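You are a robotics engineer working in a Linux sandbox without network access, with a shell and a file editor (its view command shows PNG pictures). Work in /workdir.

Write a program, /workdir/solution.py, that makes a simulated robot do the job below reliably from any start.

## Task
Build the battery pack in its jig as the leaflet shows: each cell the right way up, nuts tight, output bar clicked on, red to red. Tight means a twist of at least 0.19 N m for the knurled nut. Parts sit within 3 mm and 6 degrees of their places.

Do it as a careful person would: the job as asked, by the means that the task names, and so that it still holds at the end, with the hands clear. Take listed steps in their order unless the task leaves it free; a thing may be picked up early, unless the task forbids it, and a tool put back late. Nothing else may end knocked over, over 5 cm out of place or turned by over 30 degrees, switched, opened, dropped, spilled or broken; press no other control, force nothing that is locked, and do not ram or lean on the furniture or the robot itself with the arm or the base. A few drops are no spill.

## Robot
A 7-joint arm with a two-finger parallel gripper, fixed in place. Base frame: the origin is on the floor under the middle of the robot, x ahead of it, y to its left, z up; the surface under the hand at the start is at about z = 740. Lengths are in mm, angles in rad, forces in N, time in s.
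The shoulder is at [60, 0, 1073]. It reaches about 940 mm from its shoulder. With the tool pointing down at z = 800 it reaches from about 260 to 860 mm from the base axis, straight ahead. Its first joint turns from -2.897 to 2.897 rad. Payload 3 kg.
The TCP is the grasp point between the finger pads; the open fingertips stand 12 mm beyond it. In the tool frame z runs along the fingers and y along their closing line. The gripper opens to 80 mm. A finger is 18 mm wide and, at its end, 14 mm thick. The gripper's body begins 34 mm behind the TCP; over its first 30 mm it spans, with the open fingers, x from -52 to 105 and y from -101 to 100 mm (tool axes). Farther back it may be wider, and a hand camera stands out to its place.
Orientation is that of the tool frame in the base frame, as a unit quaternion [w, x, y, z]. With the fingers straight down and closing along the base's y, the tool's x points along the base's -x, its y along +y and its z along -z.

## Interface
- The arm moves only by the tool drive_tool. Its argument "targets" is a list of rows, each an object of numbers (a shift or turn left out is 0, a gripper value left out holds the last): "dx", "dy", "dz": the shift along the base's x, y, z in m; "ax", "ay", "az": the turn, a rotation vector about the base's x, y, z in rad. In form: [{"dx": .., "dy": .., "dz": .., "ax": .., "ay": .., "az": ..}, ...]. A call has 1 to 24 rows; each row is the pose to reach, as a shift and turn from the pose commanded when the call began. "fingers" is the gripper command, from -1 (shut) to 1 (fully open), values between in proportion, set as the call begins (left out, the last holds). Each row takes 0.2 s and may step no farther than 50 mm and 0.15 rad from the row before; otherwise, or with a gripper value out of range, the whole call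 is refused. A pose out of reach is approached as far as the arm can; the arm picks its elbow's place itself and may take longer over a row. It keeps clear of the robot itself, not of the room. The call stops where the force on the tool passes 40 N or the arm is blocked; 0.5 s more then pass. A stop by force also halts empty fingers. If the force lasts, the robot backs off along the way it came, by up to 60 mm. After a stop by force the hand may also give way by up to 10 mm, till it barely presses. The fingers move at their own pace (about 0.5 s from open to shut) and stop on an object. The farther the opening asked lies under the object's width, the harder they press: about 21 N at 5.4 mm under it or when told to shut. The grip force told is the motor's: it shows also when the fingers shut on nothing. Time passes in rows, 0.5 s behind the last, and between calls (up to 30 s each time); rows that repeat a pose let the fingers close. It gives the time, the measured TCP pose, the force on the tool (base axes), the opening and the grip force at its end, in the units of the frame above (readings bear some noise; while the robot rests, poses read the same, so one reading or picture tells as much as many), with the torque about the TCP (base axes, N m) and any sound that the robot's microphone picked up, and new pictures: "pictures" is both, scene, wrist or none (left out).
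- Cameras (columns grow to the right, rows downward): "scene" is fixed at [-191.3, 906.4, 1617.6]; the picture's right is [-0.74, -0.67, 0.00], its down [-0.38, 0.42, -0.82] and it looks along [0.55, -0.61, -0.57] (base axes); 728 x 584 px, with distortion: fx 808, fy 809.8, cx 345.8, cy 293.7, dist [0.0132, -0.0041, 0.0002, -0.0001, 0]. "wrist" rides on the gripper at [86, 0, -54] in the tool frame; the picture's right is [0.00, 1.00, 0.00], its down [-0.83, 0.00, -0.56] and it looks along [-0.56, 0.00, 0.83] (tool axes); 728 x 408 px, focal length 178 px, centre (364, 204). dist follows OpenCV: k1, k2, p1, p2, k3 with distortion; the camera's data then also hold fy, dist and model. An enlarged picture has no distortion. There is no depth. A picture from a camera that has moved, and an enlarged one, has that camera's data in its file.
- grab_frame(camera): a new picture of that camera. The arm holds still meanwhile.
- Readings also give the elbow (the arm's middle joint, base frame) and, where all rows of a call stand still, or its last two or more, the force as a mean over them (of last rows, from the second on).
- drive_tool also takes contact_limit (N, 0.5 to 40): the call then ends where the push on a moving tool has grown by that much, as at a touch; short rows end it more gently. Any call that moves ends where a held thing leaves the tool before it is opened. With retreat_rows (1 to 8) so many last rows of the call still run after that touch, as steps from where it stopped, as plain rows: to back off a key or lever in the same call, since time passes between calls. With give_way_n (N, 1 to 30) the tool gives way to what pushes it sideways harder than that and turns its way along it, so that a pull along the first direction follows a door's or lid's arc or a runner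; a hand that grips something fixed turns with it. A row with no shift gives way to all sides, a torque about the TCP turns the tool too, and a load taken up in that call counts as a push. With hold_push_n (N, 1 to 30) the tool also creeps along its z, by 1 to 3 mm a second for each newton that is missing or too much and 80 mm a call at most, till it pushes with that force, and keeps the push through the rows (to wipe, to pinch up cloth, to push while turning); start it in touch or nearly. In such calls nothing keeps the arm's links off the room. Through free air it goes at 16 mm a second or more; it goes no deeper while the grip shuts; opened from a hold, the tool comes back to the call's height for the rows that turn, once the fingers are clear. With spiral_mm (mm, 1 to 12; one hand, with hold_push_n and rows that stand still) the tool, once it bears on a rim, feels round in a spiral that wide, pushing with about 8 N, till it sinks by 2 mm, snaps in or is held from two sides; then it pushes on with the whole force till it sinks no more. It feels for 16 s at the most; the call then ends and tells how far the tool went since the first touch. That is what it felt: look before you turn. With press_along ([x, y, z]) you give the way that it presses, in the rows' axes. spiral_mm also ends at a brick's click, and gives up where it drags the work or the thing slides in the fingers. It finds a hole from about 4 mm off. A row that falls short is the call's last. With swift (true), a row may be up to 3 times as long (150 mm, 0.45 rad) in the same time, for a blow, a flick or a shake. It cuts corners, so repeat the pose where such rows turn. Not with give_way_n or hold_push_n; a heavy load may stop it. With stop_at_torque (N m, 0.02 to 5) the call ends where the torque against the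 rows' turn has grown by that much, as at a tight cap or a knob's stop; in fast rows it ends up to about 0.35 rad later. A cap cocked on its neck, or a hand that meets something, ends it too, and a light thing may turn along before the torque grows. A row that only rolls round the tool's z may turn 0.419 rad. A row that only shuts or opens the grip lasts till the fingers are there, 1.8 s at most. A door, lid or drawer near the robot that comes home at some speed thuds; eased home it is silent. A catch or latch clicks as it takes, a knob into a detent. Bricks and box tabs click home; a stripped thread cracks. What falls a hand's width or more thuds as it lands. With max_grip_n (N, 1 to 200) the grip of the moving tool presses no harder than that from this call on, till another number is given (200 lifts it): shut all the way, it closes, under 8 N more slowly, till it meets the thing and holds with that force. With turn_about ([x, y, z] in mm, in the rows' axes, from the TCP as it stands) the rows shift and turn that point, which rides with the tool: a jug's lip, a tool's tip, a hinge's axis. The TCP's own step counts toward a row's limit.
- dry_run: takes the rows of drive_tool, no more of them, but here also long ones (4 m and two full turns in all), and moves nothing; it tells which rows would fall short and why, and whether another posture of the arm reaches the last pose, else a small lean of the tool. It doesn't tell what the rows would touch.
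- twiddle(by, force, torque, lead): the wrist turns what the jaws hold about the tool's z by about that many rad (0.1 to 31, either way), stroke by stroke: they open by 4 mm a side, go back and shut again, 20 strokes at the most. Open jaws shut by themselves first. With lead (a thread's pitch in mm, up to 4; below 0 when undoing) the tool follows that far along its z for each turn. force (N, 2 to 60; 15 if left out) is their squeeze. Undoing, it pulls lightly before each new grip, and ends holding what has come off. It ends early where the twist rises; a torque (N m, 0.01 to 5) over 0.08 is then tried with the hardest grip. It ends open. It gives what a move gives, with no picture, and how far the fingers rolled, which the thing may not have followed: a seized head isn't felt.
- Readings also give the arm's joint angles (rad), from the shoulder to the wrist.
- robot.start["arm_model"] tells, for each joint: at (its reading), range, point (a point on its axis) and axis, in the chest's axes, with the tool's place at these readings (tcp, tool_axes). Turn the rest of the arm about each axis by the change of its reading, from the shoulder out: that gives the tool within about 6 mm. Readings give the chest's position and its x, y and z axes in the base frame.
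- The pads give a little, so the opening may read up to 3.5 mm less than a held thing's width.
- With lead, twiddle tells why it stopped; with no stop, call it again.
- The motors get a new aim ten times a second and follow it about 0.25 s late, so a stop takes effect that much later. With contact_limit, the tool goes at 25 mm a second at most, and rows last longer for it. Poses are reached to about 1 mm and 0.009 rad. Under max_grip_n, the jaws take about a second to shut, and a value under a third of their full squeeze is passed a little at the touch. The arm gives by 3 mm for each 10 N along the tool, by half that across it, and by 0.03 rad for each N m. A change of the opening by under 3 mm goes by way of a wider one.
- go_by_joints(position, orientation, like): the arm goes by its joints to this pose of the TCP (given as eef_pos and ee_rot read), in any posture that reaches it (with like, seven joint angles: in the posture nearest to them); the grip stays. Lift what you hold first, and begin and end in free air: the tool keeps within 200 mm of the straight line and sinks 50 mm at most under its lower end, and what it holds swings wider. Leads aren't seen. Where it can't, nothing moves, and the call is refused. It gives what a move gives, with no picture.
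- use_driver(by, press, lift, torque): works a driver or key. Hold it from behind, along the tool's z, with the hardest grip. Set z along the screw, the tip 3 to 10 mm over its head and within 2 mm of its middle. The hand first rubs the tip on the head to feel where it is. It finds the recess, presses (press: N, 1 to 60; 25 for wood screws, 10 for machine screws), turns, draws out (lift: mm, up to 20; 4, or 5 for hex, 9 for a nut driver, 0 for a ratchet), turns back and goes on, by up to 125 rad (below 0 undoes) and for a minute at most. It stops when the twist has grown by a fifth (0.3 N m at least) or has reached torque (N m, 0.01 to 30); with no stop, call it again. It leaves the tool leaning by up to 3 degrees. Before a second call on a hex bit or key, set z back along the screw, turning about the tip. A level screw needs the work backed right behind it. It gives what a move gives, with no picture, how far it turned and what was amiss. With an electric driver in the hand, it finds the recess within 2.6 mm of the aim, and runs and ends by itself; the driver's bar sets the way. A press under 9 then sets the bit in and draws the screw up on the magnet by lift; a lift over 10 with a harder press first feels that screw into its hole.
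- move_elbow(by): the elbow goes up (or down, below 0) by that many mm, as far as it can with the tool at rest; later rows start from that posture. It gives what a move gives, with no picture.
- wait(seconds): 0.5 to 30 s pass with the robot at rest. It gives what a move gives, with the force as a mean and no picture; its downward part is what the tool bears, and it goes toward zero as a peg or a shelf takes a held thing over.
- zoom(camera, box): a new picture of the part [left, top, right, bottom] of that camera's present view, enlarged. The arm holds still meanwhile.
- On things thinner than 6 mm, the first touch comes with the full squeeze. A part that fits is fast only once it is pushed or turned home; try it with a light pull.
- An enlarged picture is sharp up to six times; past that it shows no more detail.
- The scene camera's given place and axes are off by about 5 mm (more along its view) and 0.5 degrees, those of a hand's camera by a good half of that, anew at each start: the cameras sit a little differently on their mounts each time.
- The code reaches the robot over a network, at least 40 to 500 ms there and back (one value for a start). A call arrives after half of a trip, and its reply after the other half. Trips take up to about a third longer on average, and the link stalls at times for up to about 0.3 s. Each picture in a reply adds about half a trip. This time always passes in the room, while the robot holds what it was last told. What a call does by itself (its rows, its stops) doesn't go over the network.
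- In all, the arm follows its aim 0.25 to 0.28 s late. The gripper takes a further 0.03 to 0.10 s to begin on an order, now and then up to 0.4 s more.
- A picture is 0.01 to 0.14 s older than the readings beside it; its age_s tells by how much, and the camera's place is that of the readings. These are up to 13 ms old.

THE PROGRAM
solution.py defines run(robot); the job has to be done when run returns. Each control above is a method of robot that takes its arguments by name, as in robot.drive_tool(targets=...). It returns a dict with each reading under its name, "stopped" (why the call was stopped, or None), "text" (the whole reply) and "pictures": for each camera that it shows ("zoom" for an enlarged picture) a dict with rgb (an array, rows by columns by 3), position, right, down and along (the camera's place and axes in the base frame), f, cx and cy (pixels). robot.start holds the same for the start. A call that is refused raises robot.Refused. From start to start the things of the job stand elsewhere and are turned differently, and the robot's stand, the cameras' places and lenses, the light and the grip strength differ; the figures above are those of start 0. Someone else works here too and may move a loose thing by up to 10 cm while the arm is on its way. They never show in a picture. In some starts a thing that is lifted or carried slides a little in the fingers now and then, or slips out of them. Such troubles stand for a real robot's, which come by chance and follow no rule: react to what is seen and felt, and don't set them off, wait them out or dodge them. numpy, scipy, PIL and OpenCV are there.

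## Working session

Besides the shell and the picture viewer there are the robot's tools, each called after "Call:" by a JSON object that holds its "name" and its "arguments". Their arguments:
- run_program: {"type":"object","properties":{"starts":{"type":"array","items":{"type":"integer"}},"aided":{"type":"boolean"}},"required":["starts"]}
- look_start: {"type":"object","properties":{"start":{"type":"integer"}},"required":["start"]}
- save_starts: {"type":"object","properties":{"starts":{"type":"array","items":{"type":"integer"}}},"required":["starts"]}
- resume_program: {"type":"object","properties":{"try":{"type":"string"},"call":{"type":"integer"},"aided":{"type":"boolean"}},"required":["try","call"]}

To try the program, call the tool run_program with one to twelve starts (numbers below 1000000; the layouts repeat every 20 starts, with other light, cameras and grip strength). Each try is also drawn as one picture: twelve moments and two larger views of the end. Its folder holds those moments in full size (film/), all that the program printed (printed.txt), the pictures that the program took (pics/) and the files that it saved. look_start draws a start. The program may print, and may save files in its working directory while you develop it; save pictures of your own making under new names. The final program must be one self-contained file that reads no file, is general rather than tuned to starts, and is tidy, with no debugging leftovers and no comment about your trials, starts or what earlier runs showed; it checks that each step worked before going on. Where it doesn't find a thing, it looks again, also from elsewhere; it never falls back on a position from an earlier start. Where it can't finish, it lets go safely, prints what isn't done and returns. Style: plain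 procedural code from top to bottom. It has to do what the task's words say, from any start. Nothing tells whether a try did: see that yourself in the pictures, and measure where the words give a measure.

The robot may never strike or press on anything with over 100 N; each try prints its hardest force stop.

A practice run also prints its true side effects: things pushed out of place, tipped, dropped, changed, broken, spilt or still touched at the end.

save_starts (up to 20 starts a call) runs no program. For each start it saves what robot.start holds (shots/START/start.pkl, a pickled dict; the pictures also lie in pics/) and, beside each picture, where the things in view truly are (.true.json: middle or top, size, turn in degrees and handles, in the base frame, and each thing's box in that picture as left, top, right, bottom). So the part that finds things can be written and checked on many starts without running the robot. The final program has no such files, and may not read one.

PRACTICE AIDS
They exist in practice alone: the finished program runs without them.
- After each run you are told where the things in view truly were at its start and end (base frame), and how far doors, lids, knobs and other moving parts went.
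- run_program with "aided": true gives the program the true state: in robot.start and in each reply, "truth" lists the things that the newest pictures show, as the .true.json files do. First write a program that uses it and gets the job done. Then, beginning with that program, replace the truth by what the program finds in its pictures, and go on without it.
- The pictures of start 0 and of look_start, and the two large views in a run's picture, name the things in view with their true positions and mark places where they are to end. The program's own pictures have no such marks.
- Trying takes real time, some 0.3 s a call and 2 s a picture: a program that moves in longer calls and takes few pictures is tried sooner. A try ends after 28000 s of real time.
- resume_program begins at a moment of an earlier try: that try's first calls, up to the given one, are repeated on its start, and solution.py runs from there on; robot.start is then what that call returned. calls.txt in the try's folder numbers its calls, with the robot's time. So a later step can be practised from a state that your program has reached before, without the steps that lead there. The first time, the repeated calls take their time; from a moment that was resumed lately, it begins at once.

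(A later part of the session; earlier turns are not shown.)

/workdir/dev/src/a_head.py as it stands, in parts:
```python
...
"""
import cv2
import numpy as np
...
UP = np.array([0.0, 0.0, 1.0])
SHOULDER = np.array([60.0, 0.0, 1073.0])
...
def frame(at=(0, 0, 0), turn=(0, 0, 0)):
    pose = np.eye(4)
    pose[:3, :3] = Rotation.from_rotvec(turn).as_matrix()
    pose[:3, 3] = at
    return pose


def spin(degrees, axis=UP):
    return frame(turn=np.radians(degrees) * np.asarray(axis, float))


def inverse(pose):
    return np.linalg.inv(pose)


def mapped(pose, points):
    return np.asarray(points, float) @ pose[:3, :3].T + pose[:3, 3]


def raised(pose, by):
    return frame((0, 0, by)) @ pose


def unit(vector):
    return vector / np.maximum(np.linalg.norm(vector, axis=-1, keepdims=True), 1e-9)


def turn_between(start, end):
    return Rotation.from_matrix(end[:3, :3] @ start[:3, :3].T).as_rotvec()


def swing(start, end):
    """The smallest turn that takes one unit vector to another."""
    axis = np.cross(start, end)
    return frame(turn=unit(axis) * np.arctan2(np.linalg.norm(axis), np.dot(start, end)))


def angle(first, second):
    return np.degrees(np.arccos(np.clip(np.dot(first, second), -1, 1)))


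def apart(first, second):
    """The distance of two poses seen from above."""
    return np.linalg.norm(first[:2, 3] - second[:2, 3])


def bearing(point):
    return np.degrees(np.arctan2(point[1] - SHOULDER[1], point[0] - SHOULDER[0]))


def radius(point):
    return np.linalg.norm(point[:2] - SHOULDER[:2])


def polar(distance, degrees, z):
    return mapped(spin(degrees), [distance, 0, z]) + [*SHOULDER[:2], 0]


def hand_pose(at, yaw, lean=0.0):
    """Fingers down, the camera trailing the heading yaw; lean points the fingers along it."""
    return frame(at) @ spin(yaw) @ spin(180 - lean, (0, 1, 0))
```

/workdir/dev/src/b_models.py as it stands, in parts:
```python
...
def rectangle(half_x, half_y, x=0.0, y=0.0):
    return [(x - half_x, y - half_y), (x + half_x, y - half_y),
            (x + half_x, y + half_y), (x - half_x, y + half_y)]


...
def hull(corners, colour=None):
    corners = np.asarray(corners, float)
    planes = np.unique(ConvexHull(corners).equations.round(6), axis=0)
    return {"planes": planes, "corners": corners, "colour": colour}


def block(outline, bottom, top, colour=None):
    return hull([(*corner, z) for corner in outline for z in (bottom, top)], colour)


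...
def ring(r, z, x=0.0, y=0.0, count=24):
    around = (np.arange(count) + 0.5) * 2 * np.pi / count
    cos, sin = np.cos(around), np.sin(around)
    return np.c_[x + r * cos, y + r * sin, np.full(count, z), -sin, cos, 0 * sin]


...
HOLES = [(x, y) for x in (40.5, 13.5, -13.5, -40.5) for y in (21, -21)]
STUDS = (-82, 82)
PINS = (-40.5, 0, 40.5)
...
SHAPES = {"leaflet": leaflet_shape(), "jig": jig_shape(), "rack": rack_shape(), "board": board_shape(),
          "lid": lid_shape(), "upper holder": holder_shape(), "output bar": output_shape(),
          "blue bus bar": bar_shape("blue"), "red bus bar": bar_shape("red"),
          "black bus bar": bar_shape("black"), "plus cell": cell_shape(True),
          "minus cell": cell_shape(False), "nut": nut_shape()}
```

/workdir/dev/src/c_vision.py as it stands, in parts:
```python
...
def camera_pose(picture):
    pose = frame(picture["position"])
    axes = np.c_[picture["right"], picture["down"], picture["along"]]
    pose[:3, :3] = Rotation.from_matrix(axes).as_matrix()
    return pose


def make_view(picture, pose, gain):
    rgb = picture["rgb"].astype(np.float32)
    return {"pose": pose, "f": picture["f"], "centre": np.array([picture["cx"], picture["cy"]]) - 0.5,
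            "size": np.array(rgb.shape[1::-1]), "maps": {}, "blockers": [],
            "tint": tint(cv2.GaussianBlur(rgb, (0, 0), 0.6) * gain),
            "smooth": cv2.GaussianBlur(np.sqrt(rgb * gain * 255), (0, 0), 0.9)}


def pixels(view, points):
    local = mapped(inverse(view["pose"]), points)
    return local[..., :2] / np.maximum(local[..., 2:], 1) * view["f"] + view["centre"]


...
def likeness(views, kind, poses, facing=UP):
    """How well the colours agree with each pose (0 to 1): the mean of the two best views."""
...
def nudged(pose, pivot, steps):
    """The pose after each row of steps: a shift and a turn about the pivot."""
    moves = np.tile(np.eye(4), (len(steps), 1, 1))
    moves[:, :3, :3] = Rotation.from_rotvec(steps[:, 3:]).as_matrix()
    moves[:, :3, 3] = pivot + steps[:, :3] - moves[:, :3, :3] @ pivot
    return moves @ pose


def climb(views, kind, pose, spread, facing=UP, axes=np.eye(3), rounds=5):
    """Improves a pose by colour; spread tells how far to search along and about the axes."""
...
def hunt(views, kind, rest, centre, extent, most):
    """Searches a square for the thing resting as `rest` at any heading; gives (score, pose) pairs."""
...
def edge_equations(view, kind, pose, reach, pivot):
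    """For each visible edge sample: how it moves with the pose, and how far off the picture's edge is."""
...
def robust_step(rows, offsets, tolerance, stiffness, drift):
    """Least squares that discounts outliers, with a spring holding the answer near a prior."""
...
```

```bash
cd /workdir; cat > dev/src/d_motion.py <<'E'

# ---------------------------------------------------------------- moving the arm

class Setback(Exception):
    """A step did not work out as planned."""


def note(rig, reply):
    w, x, y, z = reply["ee_rot"]
    rig.tool = frame(reply["eef_pos"], Rotation.from_quat([x, y, z, w]).as_rotvec())
    rig.gap = reply["finger_gap"]
    return reply


def attitude(pose):
    """Place, lean and heading of the hand, the heading unwound as the last joint has it."""
    lean, ahead = swing(-UP, pose[:3, 2]), bearing(pose[:3, 3])
    side = lean[:3, :3].T @ pose[:3, 0]
    heading = np.degrees(np.arctan2(-side[1], -side[0]))
    return np.r_[pose[:3, 3], turn_between(np.eye(4), lean), (heading - ahead + 135) % 360 - 135 + ahead]


def twist(pose):
    """The hand's heading from the arm's own, in degrees."""
    return attitude(pose)[6] - bearing(pose[:3, 3])


def reachable(pose):
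    along = pose[:3, 2]
    inward = SHOULDER - (pose[:3, 3] - 207 * along)
    stretch = np.linalg.norm(inward - 88 * unit(inward - along * (inward @ along)))
    return 330 < stretch < 712 and -106 < twist(pose) < 196


def route(start, end, pace=45):
    """Poses that ease from start to end, at most pace apart."""
    first, change = attitude(start), attitude(end) - attitude(start)
    turn = np.linalg.norm(change[3:6]) + np.radians(abs(change[6]))
    count = int(np.ceil(1.5 * max(np.linalg.norm(change[:3]) / pace, turn / 0.14, 0.1)))
    shares = np.arange(1, count + 1) / count
    stages = first + change * (shares ** 2 * (3 - 2 * shares))[:, None]
    return [frame(stage[:3], stage[3:6]) @ hand_pose((0, 0, 0), stage[6]) for stage in stages]


def rows_from(start, poses):
    steps = [np.r_[(pose[:3, 3] - start[:3, 3]) / 1000, turn_between(start, pose)] for pose in poses]
    return [dict(zip(("dx", "dy", "dz", "ax", "ay", "az"), step.tolist())) for step in steps]


def drive(rig, poses, **options):
    """Runs through the poses until something stops the arm; gives the last reply."""
    start = rig.tool
    for first in range(0, len(poses), 22):
        part = poses[first:first + 22]
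        reply, start = note(rig, rig.robot.drive_tool(targets=rows_from(start, part), **options)), part[-1]
        if reply["stopped"]:
            break
    return reply


def check_hold(rig):
    if rig.held and abs(rig.gap - rig.held["width"]) > 3.5:
        kind, rig.held = rig.held["kind"], None
        raise Setback(f"the {kind} is not in the fingers")


def move(rig, *waypoints, pace=45):
    poses = [rig.tool]
    for waypoint in waypoints:
        poses += route(poses[-1], waypoint, pace)
    reply = drive(rig, poses[1:] + poses[-1:])
    check_hold(rig)
    if reply["stopped"] or np.linalg.norm(rig.tool[:3, 3] - poses[-1][:3, 3]) > 12:
        raise Setback(f"the arm did not get there: {reply['stopped'] or 'out of reach'}")


def settle(rig, pose, tolerance=0.6):
    """Takes out what is left of the error after a move."""
    for _ in range(5):
        error = rig.tool[:3, 3] - pose[:3, 3]
        if np.linalg.norm(error * (1, 1, 0.4)) < tolerance and np.linalg.norm(turn_between(rig.tool, pose)) < 0.008:
            return
        move(rig, pose)


def feel(rig, pose, limit, pace=2.0):
    """Creeps to the pose, but no farther than to a touch of `limit` newtons."""
    count = int(np.linalg.norm(pose[:3, 3] - rig.tool[:3, 3]) / pace) + 1
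    step = np.r_[pose[:3, 3] - rig.tool[:3, 3], turn_between(rig.tool, pose)]
    poses = nudged(rig.tool, rig.tool[:3, 3], np.outer(np.r_[1:count + 1, count] / count, step))
    reply = drive(rig, list(poses), contact_limit=limit)
    check_hold(rig)
    return reply


def set_fingers(rig, opening):
    drive(rig, [rig.tool] * 4, fingers=float(np.clip(opening / 40 - 1, -1, 1)))


def aloft(rig, pose, grip=None):
    """The pose, raised until the hand and a thing held in it pass over all the work."""
    corners = np.vstack([solid["corners"] for solid in hand_solids(80)])
    if grip is not None:
        corners = np.vstack([corners, grip])
    lowest = mapped(pose, corners)[:, 2].min()
    return raised(pose, max(0, rig.table + 125 - lowest, rig.table + 160 - pose[2, 3]))


def travel(rig, pose):
    """Goes up, across and down to the pose."""
    load = mapped(rig.held["grip"], SHAPES[rig.held["kind"]]["corners"]) if rig.held else None
    move(rig, aloft(rig, rig.tool, load), aloft(rig, pose, load), pose)


def unwind(rig, pose):
    """Goes to a pose in free air with the elbow upright."""
    x, y, z, w = Rotation.from_matrix(pose[:3, :3]).as_quat().tolist()
    posture = [float(np.radians(bearing(pose[:3, 3]))), 0.3, 0, 1.55, 0, 0.9, 0]
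    move(rig, raised(rig.tool, max(0, pose[2, 3] - 60 - rig.tool[2, 3])))
    try:
        note(rig, rig.robot.go_by_joints(position=pose[:3, 3].tolist(), orientation=[w, x, y, z], like=posture))
    except rig.robot.Refused:
        move(rig, pose)
E
cat > dev/src/e_look.py <<'E'

# ---------------------------------------------------------------- looking

def snap(rig, box):
    picture = note(rig, rig.robot.zoom(camera="wrist", box=[int(side) for side in box]))["pictures"]["zoom"]
    if rig.gain is None:
        rig.gain = np.float32(PALETTE["table"][0] / np.median(picture["rgb"].reshape(-1, 3), axis=0))
    view = make_view(picture, camera_pose(picture) @ rig.mount, rig.gain)
    view["hand"] = (rig.tool, hand_solids(rig.gap)[:6])
    return view


def snap_at(rig, kind, pose, margin):
    """An enlarged picture that holds the thing and a margin round it."""
    lens = {"pose": rig.tool @ rig.lens, "f": rig.focal, "centre": np.array([364, 204])}
    corners = mapped(pose, SHAPES[kind]["corners"])
    spots = pixels(lens, corners)
    room = margin * rig.focal / np.linalg.norm(corners.mean(0) - lens["pose"][:3, 3])
    half = lens["centre"] * np.clip(((np.ptp(spots, axis=0) / 2 + room) / lens["centre"]).max(), 0.18, 1)
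    middle = np.clip((spots.min(0) + spots.max(0)) / 2, half, 2 * lens["centre"] - half)
    return snap(rig, np.r_[middle - half, middle + half].round())


def refit(rig, views, thing, leeway, axes=np.eye(3), **options):
    """Fits a thing to the views, leaving out what the fingers and its neighbours hide."""
    near = [(other["pose"], SHAPES[other["kind"]]["solids"]) for other in rig.things
            if other is not thing and other["kind"] != "board" and apart(other["pose"], thing["pose"]) < 170]
    for view in views:
        view["blockers"] = [view["hand"], *near]
    return fit(views, thing["kind"], thing["pose"], leeway, axes, **options)


def facing_of(pose):
    """The way up as the thing has it."""
    return pose[2, :3]


def pin_down(rig, views, thing, spread):
    """Finds a loose thing's full pose near where it is thought to be; tells whether it is there."""
    kind, pose = thing["kind"], thing["pose"]
    rocking = 3 / SHAPES[kind]["span"]
    starts = [pose, climb(views, kind, pose, [spread] * 3 + [rocking, rocking, 0.05], facing_of(pose))[1]]
    if SHAPES[kind]["span"] < 45:
        pivot = mapped(pose, SHAPES[kind]["middle"])
        tilts = np.c_[np.zeros((6, 3)), ring(0.3, 0, count=6)[:, :3]]
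        starts += list(nudged(starts[1], pivot, tilts))
    fits = [refit(rig, views, {**thing, "pose": start, "self": thing}, [6] * 3 + [0.3] * 3) for start in starts]
    agreement, pose = max(fits, key=lambda found: found[0])
    if agreement < 0.6 or likeness(views, kind, pose[None], facing_of(pose))[0] < 0.4:
        return False
    thing["pose"] = pose
    return True


def calibrate(rig, jig):
    """Looks at the jig from all round, which tells both its pose and how the camera sits on the hand."""
    views, ahead = [], bearing(jig["pose"][:3, 3])
    for heading, height in ((0, 200), (-90, 165), (45, 165), (180, 165), (100, 220)):
        travel(rig, hand_pose(jig["pose"][:3, 3] + height * UP, ahead + heading))
        views.append(snap_at(rig, "jig", jig["pose"], 5))
    leeway = np.array([10, 10, 10, 0.002, 0.002, 0.1, 4, 4, 4, 0.01, 0.01, 0.01])
    drift = np.zeros(12)
    for first in (True, False, False):
        pivot, equations = jig["pose"][:3, 3], []
        for view in views:
            pose = climb([view], "jig", jig["pose"], [4, 4, 2, 0, 0, 0.03])[1] if first else jig["pose"]
            agreement, pose = refit(rig, [view], {**jig, "pose": pose, "self": jig}, [4, 4, 4, 0.01, 0.01, 0.05])
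            rows, offsets, found, _ = edge_equations(view, "jig", pose, 0.5, pivot)
            ahead = np.r_[mapped(pose @ inverse(jig["pose"]), pivot) - pivot, turn_between(jig["pose"], pose)]
            pull, axes = rows[:, :3], view["pose"][:3, :3]
            lever = rows[:, 3:] + np.cross(pivot - view["pose"][:3, 3], pull)
            if agreement > 0.6:
                equations.append(np.c_[rows, -pull @ axes, -lever @ axes, offsets + rows @ ahead][found])
        if len(equations) < 3:
            raise Setback("the jig was not seen well enough")
        equations = np.vstack(equations)
        step = robust_step(equations[:, :12], equations[:, 12], 0.7, np.diag(leeway ** -2), drift)
        drift, correction = drift + step, frame(step[6:9], step[9:])
        jig["pose"], rig.mount = nudged(jig["pose"], pivot, step[None, :6])[0], rig.mount @ correction
        for view in views:
            view["pose"] = view["pose"] @ correction
    rig.table = jig["pose"][2, 3]


def overview(rig, attempt):
    """Pictures of the whole table, taken from somewhat other places at each attempt."""
    aside, views = (0, 9, -9)[attempt % 3], []
    set_fingers(rig, 80)
    for distance, degrees in ((500, -24), (640, -25), (640, 8), (640, 40), (500, 38), (480, 7)):
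        pose = hand_pose(polar(distance, degrees + aside, 1080), degrees + aside, -12)
        if views:
            move(rig, pose)
        else:
            unwind(rig, pose)
        views.append(snap(rig, (121, 0, 607, 272)))
    return views


def lying(kind, degrees, height, axis=(0, 1, 0)):
    """The thing tipped over by so many degrees, its lowest point at that height."""
    pose = spin(degrees, axis)
    return raised(pose, height - mapped(pose, SHAPES[kind]["corners"])[:, 2].min())


def covers(thing, point, margin):
    """Whether a point lies over the thing's foot."""
    corners = SHAPES[thing["kind"]]["corners"]
    local = mapped(inverse(thing["pose"]), point)
    return ((local > corners.min(0) - margin) & (local < corners.max(0) + margin))[:2].all()


def plausible(rig, kind, pose):
    """Whether a thing can lie there: not in a picture on the leaflet, and not within another thing."""
    middle = mapped(pose, SHAPES[kind]["middle"])
    for other in rig.things:
        if other["kind"] == "leaflet":
            x, y, _ = mapped(inverse(other["pose"]), middle)
            if x > 0 and abs(y) < 220 + x:
                return False
        elif other["kind"] not in ("board", "rack") and covers(other, middle, 4):
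            return False
    return True


def survey(rig, views):
    """Finds everything that is not yet built in."""
    rig.things = [thing for thing in rig.things if thing["fixed"]]
    centre = np.array([620, 100])
    for kind, count, rests in INVENTORY:
        missing = count - sum(thing["kind"] == kind for thing in rig.things)
        if missing <= 0:
            continue
        found = [find for degrees, height in rests
                 for find in hunt(views, kind, lying(kind, degrees, rig.table + height), centre, 620, missing + 3)]
        for score, pose in sorted(found, key=lambda find: -find[0]):
            if missing and score > 0.45 and plausible(rig, kind, pose):
                thing = {"kind": kind, "pose": pose, "fixed": False, "score": score}
                thing["pose"] = refit(rig, views, thing, [3, 3, 3, 0.01, 0.01, 0.05])[1]
                rig.things.append(thing)
                missing -= 1


def inspect(rig, thing):
    """Looks at a thing from two sides; gives the views."""
    middle, views = mapped(thing["pose"], SHAPES[thing["kind"]]["middle"]), []
    distance = np.clip(radius(middle) + 30, 400, 810)
    for side in sorted((-1, 1), key=lambda side: side * (bearing(middle) - bearing(rig.tool[:3, 3]))):
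        ahead = bearing(middle) + side * np.degrees(45 / distance)
        lean = np.clip((distance - 740) / 4.5, 0, 16)
        pose = hand_pose(polar(distance, ahead, rig.table + 250), ahead, lean)
        travel(rig, pose @ spin(side * 25))
        views.append(snap_at(rig, thing["kind"], thing["pose"], 60))
    if not pin_down(rig, views, thing, 4):
        raise Setback(f"the {thing['kind']} is not where it was seen")
    return views
E
```

```text
(no output)
```

```bash
cd /workdir; python3 - <<'E'
import re
p='dev/src/e_look.py'; s=open(p).read()
s=s.replace('''def refit(rig, views, thing, leeway, axes=np.eye(3), **options):
    """Fits a thing to the views, leaving out what the fingers and its neighbours hide."""
    near = [(other["pose"], SHAPES[other["kind"]]["solids"]) for other in rig.things
            if other is not thing and other["kind"] != "board" and apart(other["pose"], thing["pose"]) < 170]
    for view in views:
        view["blockers"] = [view["hand"], *near]
    return fit(views, thing["kind"], thing["pose"], leeway, axes, **options)
''','''def refit(rig, views, thing, pose, leeway, **options):
    """Fits a thing to the views from a first pose, leaving out what fingers and neighbours hide."""
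    near = [(other["pose"], [solid for solid in SHAPES[other["kind"]]["solids"] if solid["opaque"]])
            for other in rig.things
            if other is not thing and other["kind"] != "board" and apart(other["pose"], pose) < 170]
    for view in views:
        view["blockers"] = [view["hand"], *near]
    return fit(views, thing["kind"], pose, leeway, **options)
''')
s=s.replace('refit(rig, views, {**thing, "pose": start, "self": thing}, [6]','refit(rig, views, thing, start, [6]')
s=s.replace('refit(rig, [view], {**jig, "pose": pose, "self": jig}, [4','refit(rig, [view], jig, pose, [4')
s=s.replace('refit(rig, views, thing, [3, 3','refit(rig, views, thing, pose, [3, 3')
s=s.replace('''            ahead = np.r_[mapped''','''            shift = np.r_[mapped''').replace('rows @ ahead]','rows @ shift]')
s=s.replace('hand_solids(rig.gap)[:6])','[block(rectangle(*half[:2], *middle[:2]), middle[2] - half[2], middle[2] + half[2])\n                               for middle, half in hand_boxes(rig.gap)[:7]])')
open(p,'w').write(s)
p='dev/src/b_models.py'; s=open(p).read()
s=s.replace('''"corners": corners, "colour": colour}''','''"corners": corners, "colour": colour, "opaque": np.ptp(corners[:, 2]) > 1}''')
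s+='''
# What lies on the table: kind, count, and the ways it may rest (degrees tipped, height over the table).
INVENTORY = [("leaflet", 1, [(0, 0)]), ("jig", 1, [(0, 0)]), ("rack", 1, [(0, 0)]), ("board", 1, [(0, 0)]),
             ("lid", 1, [(0, 11)]), ("upper holder", 1, [(0, 2)]), ("output bar", 1, [(0, 4)]),
             ("blue bus bar", 1, [(0, 3)]), ("red bus bar", 1, [(0, 3)]), ("black bus bar", 1, [(0, 3)]),
             ("plus cell", 4, [(0, 3)]), ("minus cell", 4, [(0, 4)]), ("nut", 2, [(0, 4), (40, 0)])]


def hand_boxes(opening):
    """The hand as boxes in its own frame, each a middle and half sizes; the fingers come first."""
    fingers = [((0, side * (opening + thick) / 2, z), (9, thick / 2, half))
               for thick, z, half in ((14, 3, 9), (20, -10, 4), (26, -24, 10)) for side in (1, -1)]
    body = [((0, 0, -72), (32, 101, 38)), ((-42, 0, -67), (10, 45, 33)),
            ((68, 0, -62), (37, 25, 28)), ((0, 0, -185), (55, 55, 75))]
    return np.array(fingers + body, float)


def hand_corners(opening):
    signs = np.mgrid[-1:2:2, -1:2:2, -1:2:2].reshape(3, -1).T
    return np.vstack([middle + signs * half for middle, half in hand_boxes(opening)])
'''
open(p,'w').write(s)
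p='dev/src/d_motion.py'; s=open(p).read()
s=s.replace('''    corners = np.vstack([solid["corners"] for solid in hand_solids(80)])
    if grip is not None:
        corners = np.vstack([corners, grip])
    lowest = mapped(pose, corners)[:, 2].min()
''','''    lowest = mapped(pose, np.vstack([hand_corners(80), load(rig)]))[:, 2].min()
''').replace('def aloft(rig, pose, grip=None):','''def load(rig):
    """The corners of the held thing in the hand's frame."""
    if not rig.held:
        return np.zeros((0, 3))
    return mapped(rig.held["grip"], SHAPES[rig.held["kind"]]["corners"])


def aloft(rig, pose):''').replace('''    load = mapped(rig.held["grip"], SHAPES[rig.held["kind"]]["corners"]) if rig.held else None
    move(rig, aloft(rig, rig.tool, load), aloft(rig, pose, load), pose)''','''    move(rig, aloft(rig, rig.tool), aloft(rig, pose), pose)''')
s=s.replace('''def settle(rig, pose, tolerance=0.6):
    """Takes out what is left of the error after a move."""
    for _ in range(5):
        error = rig.tool[:3, 3] - pose[:3, 3]
        if np.linalg.norm(error * (1, 1, 0.4)) < tolerance and np.linalg.norm(turn_between(rig.tool, pose)) < 0.008:
            return
''','''def settle(rig, pose, tolerance):
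    """Takes out what is left of the error after a move."""
    probes = load(rig) if rig.held else ring(25, 0, count=4)[:, :3]
    for _ in range(6):
        errors = mapped(rig.tool, probes) - mapped(pose, probes)
        if np.linalg.norm(errors * (1, 1, 0.35), axis=1).max() < tolerance:
            return
''')
open(p,'w').write(s)
E
cat > dev/src/f_plan.py <<'E'

# ---------------------------------------------------------------- choosing where the hand goes

ALL_ROUND = range(0, 360, 15)
PIN_GRIPS = [(11.8, (0, 0, 22), ALL_ROUND, (0, 10, 20), 0)]
CELL_GRIPS = [(21, (0, 0, 65), ALL_ROUND, (0, 10, 20, 30), 0)]

# Ways to hold each part: width, place of the TCP, headings, pitches, and how much it is disliked.
GRIPS = {
    "plus cell": CELL_GRIPS, "minus cell": CELL_GRIPS,
    "blue bus bar": PIN_GRIPS, "red bus bar": PIN_GRIPS, "black bus bar": PIN_GRIPS,
    "upper holder": [(72, (x, 0, 18), (0, 180), (0, 10, 20, 30), abs(x) / 20) for x in (0, 20, -20, 40, -40)]
    + [(34, (x, 0, 16), (0, 180), (0, 10, 20, 30), 4) for x in (72, -72)]
    + [(56, (0, 0, 25.8), (90, 270), (0,), 3)],
    "lid": [(72, (x, 0, z), (0, 180), (0, 10), abs(x) / 20 + z - 10) for x in (0, 20, -20, 40, -40) for z in (10, 12.7)]
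    + [(34, (x, 0, z), (0, 180), (0, 10), z - 6) for x in (72, -72) for z in (10, 12.7)],
    "nut": [(24.8, (0, 0, z), ALL_ROUND, (0, 10, 20), (z - 15) / 2) for z in (15, 18)],
    "output bar": [(26, (x, 0, 19), (0, 180), (0, 10, 20), abs(x) / 8) for x in (0, 25, -25)]}
AMPLE = 7


def clearance(pose, opening, cloud):
    """How near the hand comes to the points on its way straight down to the pose."""
    corners = mapped(pose, hand_corners(opening))
    cloud = cloud[((cloud > corners.min(0) - AMPLE) & (cloud < corners.max(0) + AMPLE)).all(1)]
    local, up, room = mapped(inverse(pose), cloud), pose[2, :3], AMPLE
    for middle, half in hand_boxes(opening):
        for rise in (0, 7, 15, 25, 40, 60, 85):
            room = (abs(local - rise * up - middle) - half).max(1).min(initial=room)
    return room


def cloud_of(things):
    return np.vstack([np.zeros((0, 3))] + [mapped(thing["pose"], SHAPES[thing["kind"]]["cloud"]) for thing in things])


def best_pose(rig, thing, options):
    """Of options (dislike, hand pose, opening, the thing's pose, ...), the best that reaches and is clear."""
    others = [other for other in rig.things if other is not thing]
    around = cloud_of([other for other in others if other["kind"] != "board"])
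    best, top = None, -np.inf
    for option in sorted(options, key=lambda option: option[0]):
        dislike, hand, opening, pose = option[:4]
        if AMPLE - dislike <= top:
            break
        if not reachable(hand) or not reachable(aloft(rig, hand)):
            continue
        below = cloud_of([{**thing, "pose": pose}] + [other for other in others if other["kind"] == "board"])
        if mapped(hand, hand_corners(opening))[:, 2].min() < rig.table + 0.3 or clearance(hand, opening, below) < 0.3:
            continue
        room = clearance(hand, opening, around)
        if room > 1.2 and room - dislike > top:
            best, top = option, room - dislike
    return best


def awkwardness(hand):
    lean, roll = angle(hand[:3, 2], -UP), abs(90 - angle(hand[:3, 1], UP))
    return 0.04 * lean + 0.08 * roll + abs(twist(hand) - 45) / 200 + 50 * (lean > 52)


def squared(thing):
    """The pose of a round thing, spun so that its y axis is level and, if it stands, across the arm."""
    pose = thing["pose"].copy()
    if SHAPES[thing["kind"]]["repeat"] == 0:
        axis = pose[:3, 2]
        toward = axis if angle(axis, UP) > 6 else pose[:3, 3] - SHOULDER
        side = unit(np.cross(UP, toward))
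        ahead = unit(np.cross(side, axis))
        pose[:3, :2] = np.c_[ahead, np.cross(axis, ahead)]
    return pose


def plan_grasp(rig, thing):
    """Gives the hand's pose in the thing's frame, the opening to come with and the width to hold."""
    thing["pose"], options = squared(thing), []
    for width, at, headings, pitches, dislike in GRIPS[thing["kind"]]:
        for heading in headings:
            for pitch in {sign * pitch for pitch in pitches for sign in (1, -1)}:
                hand = thing["pose"] @ hand_pose(at, heading, pitch)
                failed = sum(np.abs(hand - tried).max() < 4 and np.abs(hand - tried)[:3, :3].max() < 0.3
                             for tried in rig.failed)
                for spare, squeeze in ((12, 0), (7, 2)):
                    options.append((dislike + squeeze + 3 * failed + 0.12 * abs(pitch) + awkwardness(hand),
                                    hand, min(80, width + spare), thing["pose"], width))
    best = best_pose(rig, thing, options)
    if not best:
        raise Setback(f"the hand cannot get at the {thing['kind']}")
    return inverse(thing["pose"]) @ best[1], best[2], best[4]


def plan_place(rig, goals):
    """Of the poses that the held thing may take, the one that suits the hand best, or None."""
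    hands = [goal @ inverse(rig.held["grip"]) for goal in goals]
    best = best_pose(rig, rig.held, [(awkwardness(hand), hand, min(80, rig.held["width"] + 6), goal)
                                     for hand, goal in zip(hands, goals)])
    return best[3] if best else None


def free_places(rig):
    """Poses for the held thing on the bare table, well clear of everything and within easy reach."""
    spots = np.array([polar(distance, degrees, rig.table)
                      for distance in range(400, 700, 25) for degrees in range(-36, 46, 3)])
    room = cKDTree(cloud_of(rig.things)[:, :2]).query(spots[:, :2])[0] - SHAPES[rig.held["kind"]]["span"]
    merit = np.minimum(room, 70) - np.linalg.norm(spots - rig.tool[:3, 3], axis=1) / 30
    return [frame(spot) @ spin(heading) for spot in spots[np.argsort(-merit)[:3]] for heading in range(0, 360, 30)]
E
cat > dev/src/g_act.py <<'E'

# ---------------------------------------------------------------- handling the parts

def look_in_hand(rig):
    """Measures how the held thing sits in the fingers now."""
    thing, axes = rig.held, rig.tool[:3, :3]
    pose = rig.tool @ thing["grip"]
    view = snap_at(rig, thing["kind"], pose, 10)
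    leeway = np.array([1.5, 0.7, 0.8, 0.015, 0.03, 0.03])
    agreement, found = refit(rig, [view], thing, pose, leeway, axes=axes)
    if agreement < 0.75:
        for spread in (3, 8):
            start = climb([view], thing["kind"], pose, [spread, 0.3, spread, 0.01, spread / 40, 0.03], axes=axes)[1]
            other = refit(rig, [view], thing, start, leeway * (3, 1, 5, 1, 4, 2), axes=axes)
            agreement, found = max((agreement, found), other, key=lambda result: result[0])
    if agreement < 0.5:
        raise Setback(f"the {thing['kind']} does not sit well in the fingers")
    thing["grip"] = inverse(rig.tool) @ found


def pick(rig, thing):
    kind, views = thing["kind"], inspect(rig, thing)
    grasp, opening, width = plan_grasp(rig, thing)
    rig.failed.append(thing["pose"] @ grasp)
    hover = raised(thing["pose"] @ grasp, 40)
    travel(rig, hover)
    settle(rig, hover, 1.5)
    view = snap_at(rig, kind, thing["pose"], 15)
    agreement, pose = refit(rig, [view], thing, thing["pose"], [1, 1, 1, 0.02, 0.02, 0.02])
    if agreement < 0.5 or apart(pose, thing["pose"]) > 3:
        raise Setback(f"the {kind} has been moved")
    thing["pose"] = refit(rig, [*views, view], thing, thing["pose"], [1, 1, 1, 0.02, 0.02, 0.02])[1]
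    target = thing["pose"] @ grasp
    set_fingers(rig, opening)
    feel(rig, raised(target, 2), 5, pace=5)
    if rig.tool[2, 3] > target[2, 3] + 5:
        raise Setback(f"something is in the way at the {kind}")
    settle(rig, target, 0.8)
    set_fingers(rig, 0)
    slip = (inverse(rig.tool) @ target)[:3, 3] * (1, 0, 1)
    thing.update(grip=frame(slip) @ inverse(grasp), width=width)
    rig.things, rig.held = [other for other in rig.things if other is not thing], thing
    check_hold(rig)
    if feel(rig, raised(rig.tool, 25), 20, pace=5)["stopped"]:
        release(rig)
        raise Setback(f"the {kind} is stuck")
    rig.failed.pop()


def release(rig):
    """Opens the fingers where they are and draws them up; gives the thing."""
    thing, rig.held = rig.held, None
    thing["pose"] = rig.tool @ thing["grip"]
    rig.things.append(thing)
    set_fingers(rig, thing["width"] + 7)
    feel(rig, raised(rig.tool, 25), 10, pace=5)
    return thing


def put_down(rig):
    """Stands the held thing on the bare table."""
    place = plan_place(rig, free_places(rig))
    if place is None:
        raise Setback(f"there is no place to put the {rig.held['kind']} down")
    travel(rig, raised(place, 20) @ inverse(rig.held["grip"]))
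    feel(rig, raised(place, -15) @ inverse(rig.held["grip"]), 5)
    release(rig)


def height_over(rig, goal):
    return (rig.tool @ rig.held["grip"])[2, 3] - goal[2, 3]


def insert(rig, goal, depth, push, slack):
    """Lowers the held thing onto its seat, which begins `depth` above the goal, and lets it go."""
    for _ in range(4):
        travel(rig, aloft(rig, goal @ inverse(rig.held["grip"])))
        look_in_hand(rig)
        target = goal @ inverse(rig.held["grip"])
        settle(rig, aloft(rig, target), 1.5)
        if not feel(rig, raised(target, depth + 4), 5, pace=5)["stopped"]:
            settle(rig, raised(target, depth + 3), 0.5)
            feel(rig, raised(target, -5), push)
        if slack < height_over(rig, goal) < depth + 2:
            drive(rig, [rig.tool] * 4, hold_push_n=push + 2, spiral_mm=3, press_along=[0, 0, -1])
            check_hold(rig)
        if height_over(rig, goal) < slack:
            return release(rig)
        feel(rig, raised(rig.tool, depth + 5), 15, pace=4)
    raise Setback(f"the {rig.held['kind']} does not go onto its seat")


def verify(rig, thing, goal):
    """Checks by a picture that the thing sits at its goal, and follows the jig if it has given way."""
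    kind, jig = thing["kind"], rig.jig
    move(rig, aloft(rig, rig.tool))
    set_fingers(rig, 80)
    view = snap_at(rig, "jig", jig["pose"], 10)
    agreement, pose = refit(rig, [view], jig, jig["pose"], [0.4, 0.4, 0.01, 1e-4, 1e-4, 0.006], reaches=(2, 1, 0.5))
    if agreement > 0.6:
        shift = pose @ inverse(jig["pose"])
        for other in rig.things:
            if other["fixed"]:
                other["pose"] = shift @ other["pose"]
    view = snap_at(rig, kind, goal, 12)
    agreement, thing["pose"] = refit(rig, [view], thing, goal, [0.5, 0.5, 4, 0.02, 0.02, 0.02])
    errors = mapped(thing["pose"], SHAPES[kind]["corners"]) - mapped(goal, SHAPES[kind]["corners"])
    if agreement < 0.5 or abs(errors[:, 2]).max() > 2.5:
        raise Setback(f"the {kind} is not on its seat")
    thing["fixed"] = True


def recover(rig, attempt):
    """Frees the hand and looks at the whole table anew."""
    if rig.held:
        put_down(rig)
    survey(rig, overview(rig, attempt))


def install(rig, kind, seat, depth, push, slack):
    """Brings a part of that kind to its seat in the jig's frame; gives the part."""
    repeat = SHAPES[kind]["repeat"] or 15
    rig.failed, lost = [], False
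    for attempt in range(8):
        try:
            if lost:
                recover(rig, attempt)
            loose = [thing for thing in rig.things if thing["kind"] == kind and not thing["fixed"]]
            if not loose:
                raise Setback(f"no {kind} is to be seen")
            pick(rig, min(loose, key=lambda thing: radius(thing["pose"][:3, 3])))
            goal = plan_place(rig, [rig.jig["pose"] @ frame(seat) @ spin(turn) for turn in range(0, 360, repeat)])
            if goal is None:
                put_down(rig)
                lost = False
                continue
            thing = insert(rig, goal, depth, push, slack)
            verify(rig, thing, goal)
            return thing
        except Setback as setback:
            print(f"Trying again: {setback}.")
            lost = True
    raise Setback(f"the {kind} could not be put in")


def measure_nut(rig, nut):
    """Finds how high the nut sits on its stud; gives the room between it and the lid."""
    view = snap_at(rig, "nut", nut["pose"], 12)
    fits = [refit(rig, [view], nut, raised(nut["pose"], rise), [0.3, 0.3, 3, 0.01, 0.01, 0.01]) for rise in (0, -3, 3)]
    agreement, pose = max(fits, key=lambda found: found[0])
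    if agreement < 0.5:
        raise Setback("the nut is not seen on its stud")
    nut["pose"] = raised(nut["pose"], pose[2, 3] - nut["pose"][2, 3])
    return nut["pose"][2, 3] - rig.table - LID_TOP


def twiddle(rig, nut, turn):
    """Turns the nut down by at most `turn` rad; tells whether it has come tight."""
    top = mapped(nut["pose"], [0, 0, 15])
    heading = bearing(top) + np.clip(twist(rig.tool), -100, 190)
    hand = hand_pose(top, heading)
    if np.linalg.norm(rig.tool[:3, 3] - top) > 6:
        travel(rig, raised(hand, 25))
        set_fingers(rig, 36)
        settle(rig, raised(hand, 25), 1.0)
        feel(rig, hand, 5, pace=4)
    settle(rig, hand, 0.6)
    reply = note(rig, rig.robot.twiddle(by=float(np.clip(turn, 0.5, 31)), force=15, torque=0.3, lead=1))
    nut["pose"] = raised(nut["pose"], rig.tool[2, 3] - top[2])
    reason = reply["stopped"] or ""
    figures = re.findall(r"([\d.]+) N m", reason)
    return "torque asked" in reason or (bool(figures) and float(figures[-1]) >= 0.21)


def run_down(rig, nut):
    """Spins the nut until it is just clear of the lid, so that the lid stays level."""
    for _ in range(8):
        room = measure_nut(rig, nut)
        if room < 1 or twiddle(rig, nut, (room - 0.5) * 2 * np.pi):
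            return
    raise Setback("the nut does not go down its stud")


def tighten(rig, nut):
    for _ in range(8):
        tight = twiddle(rig, nut, 31)
        if measure_nut(rig, nut) < 1.5 and tight:
            return
    raise Setback("the nut does not come tight")
E
cat > dev/src/h_run.py <<'E'

# ---------------------------------------------------------------- the job

LID_TOP = 91.7


def find_jig(rig):
    """Finds the jig, sets the camera right by it, and then finds all the rest."""
    for attempt in range(3):
        views, mount = overview(rig, attempt), rig.mount
        score, pose = max(hunt(views, "jig", frame((0, 0, rig.table)), np.array([620, 100]), 450, 3),
                          key=lambda find: find[0], default=(0, None))
        if score > 0.45:
            rig.jig = {"kind": "jig", "pose": pose, "fixed": True}
            rig.things = [rig.jig]
            calibrate(rig, rig.jig)
            for view in views:
                view["pose"] = view["pose"] @ inverse(mount) @ rig.mount
            survey(rig, views)
            return
    raise Setback("the jig is not to be seen")


def build(rig, steps):
    """Does the leaflet's steps, taking each off the list once it is checked."""
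    find_jig(rig)
    for number, (x, y) in enumerate(HOLES):
        install(rig, "minus cell" if number // 2 % 2 else "plus cell", (x, y, 10), depth=17, push=10, slack=2)
    steps.pop(0)
    install(rig, "upper holder", (0, 0, 66), depth=40, push=10, slack=2)
    steps.pop(0)
    for colour, x in zip(("black", "blue", "red"), PINS):
        install(rig, f"{colour} bus bar", (x, 0, 80), depth=5, push=6, slack=1.5)
    steps.pop(0)
    install(rig, "lid", (0, 0, 86.7), depth=21, push=10, slack=2)
    steps.pop(0)
    first = install(rig, "nut", (STUDS[0], 0, 98), depth=8, push=8, slack=4)
    run_down(rig, first)
    second = install(rig, "nut", (STUDS[1], 0, 98), depth=8, push=8, slack=4)
    for nut in (second, first, second):
        tighten(rig, nut)
    steps.pop(0)
    install(rig, "output bar", (0, 0, 92), depth=16, push=14, slack=1.5)
    steps.pop(0)


def run(robot):
    rig = SimpleNamespace(robot=robot, table=740.0, mount=np.eye(4), gain=None, things=[], held=None, failed=[])
    note(rig, robot.start)
    picture = robot.start["pictures"]["wrist"]
    rig.lens, rig.focal = inverse(rig.tool) @ camera_pose(picture), picture["f"]
    steps = ["the cells", "the upper holder", "the bus bars", "the lid", "the nuts", "the output bar"]
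    try:
        build(rig, steps)
        print("The battery pack is built.")
    except (Setback, robot.Refused) as setback:
        print(f"Stopped: {setback}. Not done: {', '.join(steps)}.")
    try:
        if rig.held:
            put_down(rig)
        move(rig, raised(rig.tool, max(0, rig.table + 260 - rig.tool[2, 3])))
    except (Setback, robot.Refused) as setback:
        print(f"The hand could not be cleared: {setback}.")
E
sed -i 's/^import cv2$/import re\nfrom types import SimpleNamespace\n\nimport cv2/' dev/src/a_head.py
cat > dev/debug.py <<'E'

# ================================================================ debug wrapper
import time as _time, pickle as _pickle, traceback as _tb
np.set_printoptions(precision=2, suppress=True, linewidth=200)
_D = SimpleNamespace(fits=[], n=0, truth=[], t0=_time.time(), calls=0, log=open('log.txt', 'w'), clock=0, rig=None)
def _log(*a):
    print(f'[{_D.calls} {_D.clock:.0f}s]', *a, file=_D.log, flush=True)
_SKIP = ('chest', 'elbow', 'clock', 'eef_pos', 'ee_rot', 'wrist_force', 'ft_torque', 'finger_gap', 'grasp_force', 'joint', 'mean force', 'truth')
class _Robot:
    def __init__(self, robot):
        self._r = robot; self.start = robot.start; self.Refused = robot.Refused
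    def __getattr__(self, name):
        def call(**kw):
            r = getattr(self._r, name)(**kw); _D.calls += 1; _D.clock = r.get('clock', _D.clock)
            if r.get('truth'): _D.truth = r['truth']
            extra = '|'.join(l for l in r['text'].split('\n') if l and not l.startswith(_SKIP))
            if name == 'zoom':
                _D.n += 1; r['pictures']['zoom']['n'] = _D.calls
            else:
                o = {k: v for k, v in kw.items() if k not in ('targets', 'like', 'position', 'orientation')}
                _log('    .', name[:5], len(kw.get('targets', [])), o, r.get('eef_pos'), 'F', r.get('wrist_force'), 'gap', r.get('finger_gap'), extra[:260])
            return r
        return call
_make_view = make_view
def make_view(picture, pose, gain):
    v = _make_view(picture, pose, gain); v['n'] = picture['n']; v['gain'] = gain; return v
_NAME = {'pack lid': 'lid', 'knurled nut': 'nut', 'cell stand': 'rack', 'pack board': 'board', 'cell holder': 'jig', 'lithium cell': 'cell'}
def _err(kind, pose):
    c = mapped(pose, SHAPES[kind]['middle'])
    T = [t for t in _D.truth if kind.endswith(_NAME.get(t['name'], t['name']))]
    if not T: return ''
    t = min(T, key=lambda t: np.linalg.norm(c - t['centre']))
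    return f"err {(c - t['centre']).round(1)} true tilt {t.get('tilt')} yaw {t.get('yaw')}"
def _show(kind, pose):
    return f"{pose[:3, 3].round(1)} tilt {angle(pose[:3, 2], UP):.1f} yaw {np.degrees(np.arctan2(pose[1, 0], pose[0, 0])):.1f} {_err(kind, pose)}"
_refit = refit
def refit(rig, views, thing, pose, leeway, **o):
    import sys
    who = sys._getframe(1).f_code.co_name
    a, p = _refit(rig, views, thing, pose, leeway, **o)
    _D.fits.append(dict(who=who, kind=thing['kind'], start=pose, pose=p, agree=a, leeway=leeway, o=o, tool=rig.tool, gap=rig.gap,
                        views=[{k: v[k] for k in ('n', 'pose', 'gain', 'f', 'centre')} for v in views],
                        things=[(t['kind'], t['pose']) for t in rig.things if t is not thing]))
    _log('  fit', who, [v['n'] for v in views], thing['kind'], f'{a:.2f}', 'moved', (p - pose)[:3, 3].round(1), np.degrees(turn_between(pose, p)).round(1), _show(thing['kind'], p),
         f"score {thing['score']:.2f}" if who == 'survey' else '')
    return a, p
def _wrap(name, after=None):
    f = globals()[name]
    def g(rig, *a, **k):
        _log(name, *[x['kind'] if isinstance(x, dict) else x for x in a if isinstance(x, (dict, str, int, float, tuple))])
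        t = _time.time()
        try: r = f(rig, *a, **k)
        except Setback as e:
            _log('!!', name, e); raise
        if after: _log(name, '->', after(rig, r, *a), f'({_time.time() - t:.1f}s)')
        return r
    globals()[name] = g
def _hand(h): return f'{h[:3, 3].round(1)} twist {twist(h):.0f} lean {angle(h[:3, 2], -UP):.0f}'
_wrap('calibrate', lambda rig, r, jig: f"mount {rig.mount[:3, 3]} {turn_between(np.eye(4), rig.mount) * 1000} jig {_show('jig', jig['pose'])}")
_wrap('survey', lambda rig, r, v: len(rig.things))
_wrap('plan_grasp', lambda rig, r, t: f"at {r[0][:3, 3]} pitch {angle(r[0][:3, 2], -UP):.0f} open {r[1]} {_hand(t['pose'] @ r[0])}")
_wrap('plan_place', lambda rig, r, g: None if r is None else _hand(r @ inverse(rig.held['grip'])))
_wrap('look_in_hand', lambda rig, r: rig.held['grip'][:3, 3])
_wrap('measure_nut', lambda rig, r, n: f'{r:.2f}')
for _n in ('install', 'put_down', 'recover', 'insert', 'verify', 'twiddle', 'pick'): _wrap(_n)
_height_over = height_over
def height_over(rig, goal):
    h = _height_over(rig, goal); _log('  height', f'{h:.2f}', 'off', ((rig.tool @ rig.held['grip']) - goal)[:2, 3]); return h
_settle = settle
def settle(rig, pose, tol):
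    c = _D.calls; _settle(rig, pose, tol); _log('  settled', _D.calls - c, (rig.tool - pose)[:3, 3].round(1), (1000 * turn_between(pose, rig.tool)).round())
_run = run
def run(robot):
    try: _run(_Robot(robot))
    except Exception: print(_tb.format_exc()[-900:])
    finally:
        _pickle.dump(_D.fits, open('fits.pkl', 'wb'))
        print(f'calls {_D.calls} pictures {_D.n} clock {_D.clock:.0f} real {_time.time() - _D.t0:.0f} cpu {_time.process_time():.0f}')
E
cat > dev/make.sh <<'E'
#!/bin/bash
cd /workdir
for f in dev/src/*.py; do cat $f; echo; done | cat -s | python3 -c "
import sys,re
s=sys.stdin.read().rstrip()+'\n'
s=re.sub(r'\n\n(def |class |# -----)',r'\n\n\n\1',s)
s=re.sub(r'(# -----[^\n]*)\n\n\n',r'\1\n\n',s)
s=re.sub(r'(\n    [^\n]*)\n\n([A-Z_]+ = |# [A-Z])',r'\1\n\n\n\2',s)
sys.stdout.write(s)" > solution.py
[ "$1" = final ] || cat dev/debug.py $1 >> solution.py
python3 -m py_compile solution.py && wc -l solution.py
E
chmod +x dev/make.sh; dev/make.sh; python3 -m pyflakes solution.py 2>&1 | head
```

```text
1232 solution.py
python3.13: No module named pyflakes
```

Call:
{"name": "run_program", "arguments": {"starts": [0], "aided": true}}

```text
start 0: the program ran to its end; ended at 5 s after 4 calls; force stops 0; side effects: none; picture: runs/017_start0/film.png
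truly, at the start (base frame, mm): lithium cell middle [608.0, 538.0, 775.0], turned 73.0 degrees; lithium cell middle [549.0, 345.0, 780.0], turned -89.0 degrees; lithium cell middle [492.0, 392.0, 780.0], turned -89.0 degrees; lithium cell middle [547.0, 439.0, 780.0], turned -89.0 degrees; lithium cell middle [493.0, 298.0, 780.0], turned -89.0 degrees; lithium cell middle [548.0, 392.0, 780.0], turned -89.0 degrees; lithium cell middle [493.0, 345.0, 780.0], turned -89.0 degrees; lithium cell middle [549.0, 298.0, 780.0], turned -89.0 degrees; upper holder middle [734.0, 342.0, 749.0], turned -79.0 degrees; red bus bar middle [465.0, -223.0, 753.0], turned -58.0 degrees; blue bus bar middle [460.0, -35.0, 753.0], turned -131.0 degrees; black bus bar middle [592.0, -176.0, 759.0], turned -81.0 degrees; pack lid middle [727.0, -155.0, 756.0], turned -81.0 degrees; knurled nut middle [666.0, -215.0, 753.0], turned -81.0 degrees; knurled nut middle [629.0, -308.0, 751.0], turned 20.0 degrees; output bar middle [650.0, -114.0, 760.0], turned -81.0 degrees
truly, at the end (base frame, mm): lithium cell middle [608.0, 538.0, 775.0], turned 73.0 degrees; lithium cell middle [549.0, 345.0, 780.0], turned -89.0 degrees; lithium cell middle [492.0, 392.0, 780.0], turned -89.0 degrees; lithium cell middle [547.0, 439.0, 780.0], turned -89.0 degrees; lithium cell middle [493.0, 298.0, 780.0], turned -89.0 degrees; lithium cell middle [548.0, 392.0, 780.0], turned -89.0 degrees; lithium cell middle [493.0, 345.0, 780.0], turned -89.0 degrees; lithium cell middle [549.0, 298.0, 780.0], turned -89.0 degrees; upper holder middle [734.0, 342.0, 749.0], turned -79.0 degrees; red bus bar middle [465.0, -223.0, 753.0], turned -58.0 degrees; blue bus bar middle [460.0, -35.0, 753.0],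 turned -131.0 degrees; black bus bar middle [592.0, -176.0, 759.0], turned -81.0 degrees; pack lid middle [727.0, -155.0, 756.0], turned -81.0 degrees; knurled nut middle [666.0, -215.0, 753.0], turned -81.0 degrees; knurled nut middle [629.0, -308.0, 751.0], turned 20.0 degrees; output bar middle [650.0, -114.0, 760.0], turned -81.0 degrees
File "solution.py", line 1228, in run
    try: _run(_Robot(robot))
         ~~~~^^^^^^^^^^^^^^^
  File "solution.py", line 1145, in run
    build(rig, steps)
    ~~~~~^^^^^^^^^^^^
  File "solution.py", line 1117, in build
    find_jig(rig)
    ~~~~~~~~^^^^^
  File "solution.py", line 1101, in find_jig
    views, mount = overview(rig, attempt), rig.mount
                   ~~~~~~~~^^^^^^^^^^^^^^
  File "solution.py", line 733, in overview
    views.append(snap(rig, (121, 0, 607, 272)))
                 ~~~~^^^^^^^^^^^^^^^^^^^^^^^^^
  File "solution.py", line 641, in snap
    picture = note(rig, rig.robot.zoom(camera="wrist", box=[int(side) for side in box]))["pictures"]["zoom"]
              ~~~~^^^^^^^^^^^^^^^^^^^^^^^^^^^^^^^^^^^^^^^^^^^^^^^^^^^^^^^^^^^^^^^^^^^^^^
  File "solution.py", line 517, in note
    w, x, y, z = reply["ee_rot"]
                 ~~~~~^^^^^^^^^^
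KeyError: 'ee_rot'

calls 4 pictures 1 clock 4 real 4 cpu 1
```

```bash
cd /workdir; sed -i 's/picture = note(rig, rig.robot.zoom(camera="wrist", box=\[int(side) for side in box\]))\["pictures"\]/picture = rig.robot.zoom(camera="wrist", box=[int(side) for side in box])["pictures"]/' dev/src/e_look.py; dev/make.sh; wc -l dev/src/*; sed -n 1,30p solution.py; cat runs/017_start0/log.txt
```

```text
1232 solution.py
   81 dev/src/a_head.py
  202 dev/src/b_models.py
  224 dev/src/c_vision.py
  127 dev/src/d_motion.py
  157 dev/src/e_look.py
  106 dev/src/f_plan.py
  189 dev/src/g_act.py
   63 dev/src/h_run.py
 1149 total
"""Builds the battery pack in its jig: cells, upper holder, bus bars, lid, nuts, output bar.

Lengths are in mm. A pose is a 4 x 4 matrix in the base frame. Every part has its origin in the
middle of its foot, with z up; the jig has its x axis pointing to the red post.
"""
import re
from types import SimpleNamespace

import cv2
import numpy as np
from scipy.spatial import ConvexHull, cKDTree
from scipy.spatial.transform import Rotation

UP = np.array([0.0, 0.0, 1.0])
SHOULDER = np.array([60.0, 0.0, 1073.0])


# ---------------------------------------------------------------- geometry

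def frame(at=(0, 0, 0), turn=(0, 0, 0)):
    pose = np.eye(4)
    pose[:3, :3] = Rotation.from_rotvec(turn).as_matrix()
    pose[:3, 3] = at
    return pose


def spin(degrees, axis=UP):
    return frame(turn=np.radians(degrees) * np.asarray(axis, float))


[1 1s]     . drive 4 {'fingers': 1.0} [476.1, 52.9, 1027.7] F [-1.5, 0.2, -0.2] gap 79.9 
[2 2s]     . drive 2 {} [476.1, 52.9, 1027.7] F [-0.4, -0.1, 0.2] gap 79.9 
[3 4s]     . go_by 0 {} [516.8, -203.5, 1079.7] F [-0.9, 0.3, -0.6] gap 79.9 
```

Call:
{"name": "run_program", "arguments": {"starts": [0], "aided": true}}

```text
start 0: the program ran to its end; ended at 759 s after 407 calls; force stops 0; side effects: none; picture: runs/018_start0/film.png
truly, at the start (base frame, mm): lithium cell middle [608.0, 538.0, 775.0], turned 73.0 degrees; lithium cell middle [549.0, 345.0, 780.0], turned -89.0 degrees; lithium cell middle [492.0, 392.0, 780.0], turned -89.0 degrees; lithium cell middle [547.0, 439.0, 780.0], turned -89.0 degrees; lithium cell middle [493.0, 298.0, 780.0], turned -89.0 degrees; lithium cell middle [548.0, 392.0, 780.0], turned -89.0 degrees; lithium cell middle [493.0, 345.0, 780.0], turned -89.0 degrees; lithium cell middle [549.0, 298.0, 780.0], turned -89.0 degrees; upper holder middle [734.0, 342.0, 749.0], turned -79.0 degrees; red bus bar middle [465.0, -223.0, 753.0], turned -58.0 degrees; blue bus bar middle [460.0, -35.0, 753.0], turned -131.0 degrees; black bus bar middle [592.0, -176.0, 759.0], turned -81.0 degrees; pack lid middle [727.0, -155.0, 756.0], turned -81.0 degrees; knurled nut middle [666.0, -215.0, 753.0], turned -81.0 degrees; knurled nut middle [629.0, -308.0, 751.0], turned 20.0 degrees; output bar middle [650.0, -114.0, 760.0], turned -81.0 degrees
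truly, at the end (base frame, mm): lithium cell middle [641.0, 106.0, 785.0], turned 104.0 degrees; lithium cell middle [641.0, 160.0, 785.0], turned -140.0 degrees; lithium cell middle [598.0, 79.0, 785.0], turned -117.0 degrees; lithium cell middle [599.0, 160.0, 785.0], turned -109.0 degrees; lithium cell middle [599.0, 107.0, 785.0], turned -98.0 degrees; lithium cell middle [599.0, 133.0, 785.0], turned -98.0 degrees; lithium cell middle [641.0, 134.0, 785.0], turned -106.0 degrees; upper holder middle [619.0, 120.0, 815.0], turned -90.0 degrees; red bus bar middle [465.0, -223.0, 753.0], turned -58.0 degrees; blue bus bar middle [460.0, -35.0, 753.0], turned -131.0 degrees; black bus bar middle [619.0, 80.0, 833.0], turned -90.0 degrees; pack lid middle [727.0, -155.0, 756.0], turned -81.0 degrees; knurled nut middle [666.0, -215.0, 753.0], turned -81.0 degrees; knurled nut middle [629.0, -308.0, 751.0], turned 20.0 degrees; output bar middle [650.0, -114.0, 760.0], turned -81.0 degrees; cell holder middle [620.0, 120.0, 796.0], turned -90.0 degrees
Trying again: the black bus bar is not on its seat.
Trying again: no black bus bar is to be seen.
Trying again: no black bus bar is to be seen.
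Trying again: no black bus bar is to be seen.
Trying again: no black bus bar is to be seen.
Trying again: no black bus bar is to be seen.
Trying again: no black bus bar is to be seen.
Trying again: no black bus bar is to be seen.
Stopped: the black bus bar could not be put in. Not done: the bus bars, the lid, the nuts, the output bar.
calls 407 pictures 113 clock 759 real 799 cpu 85
```

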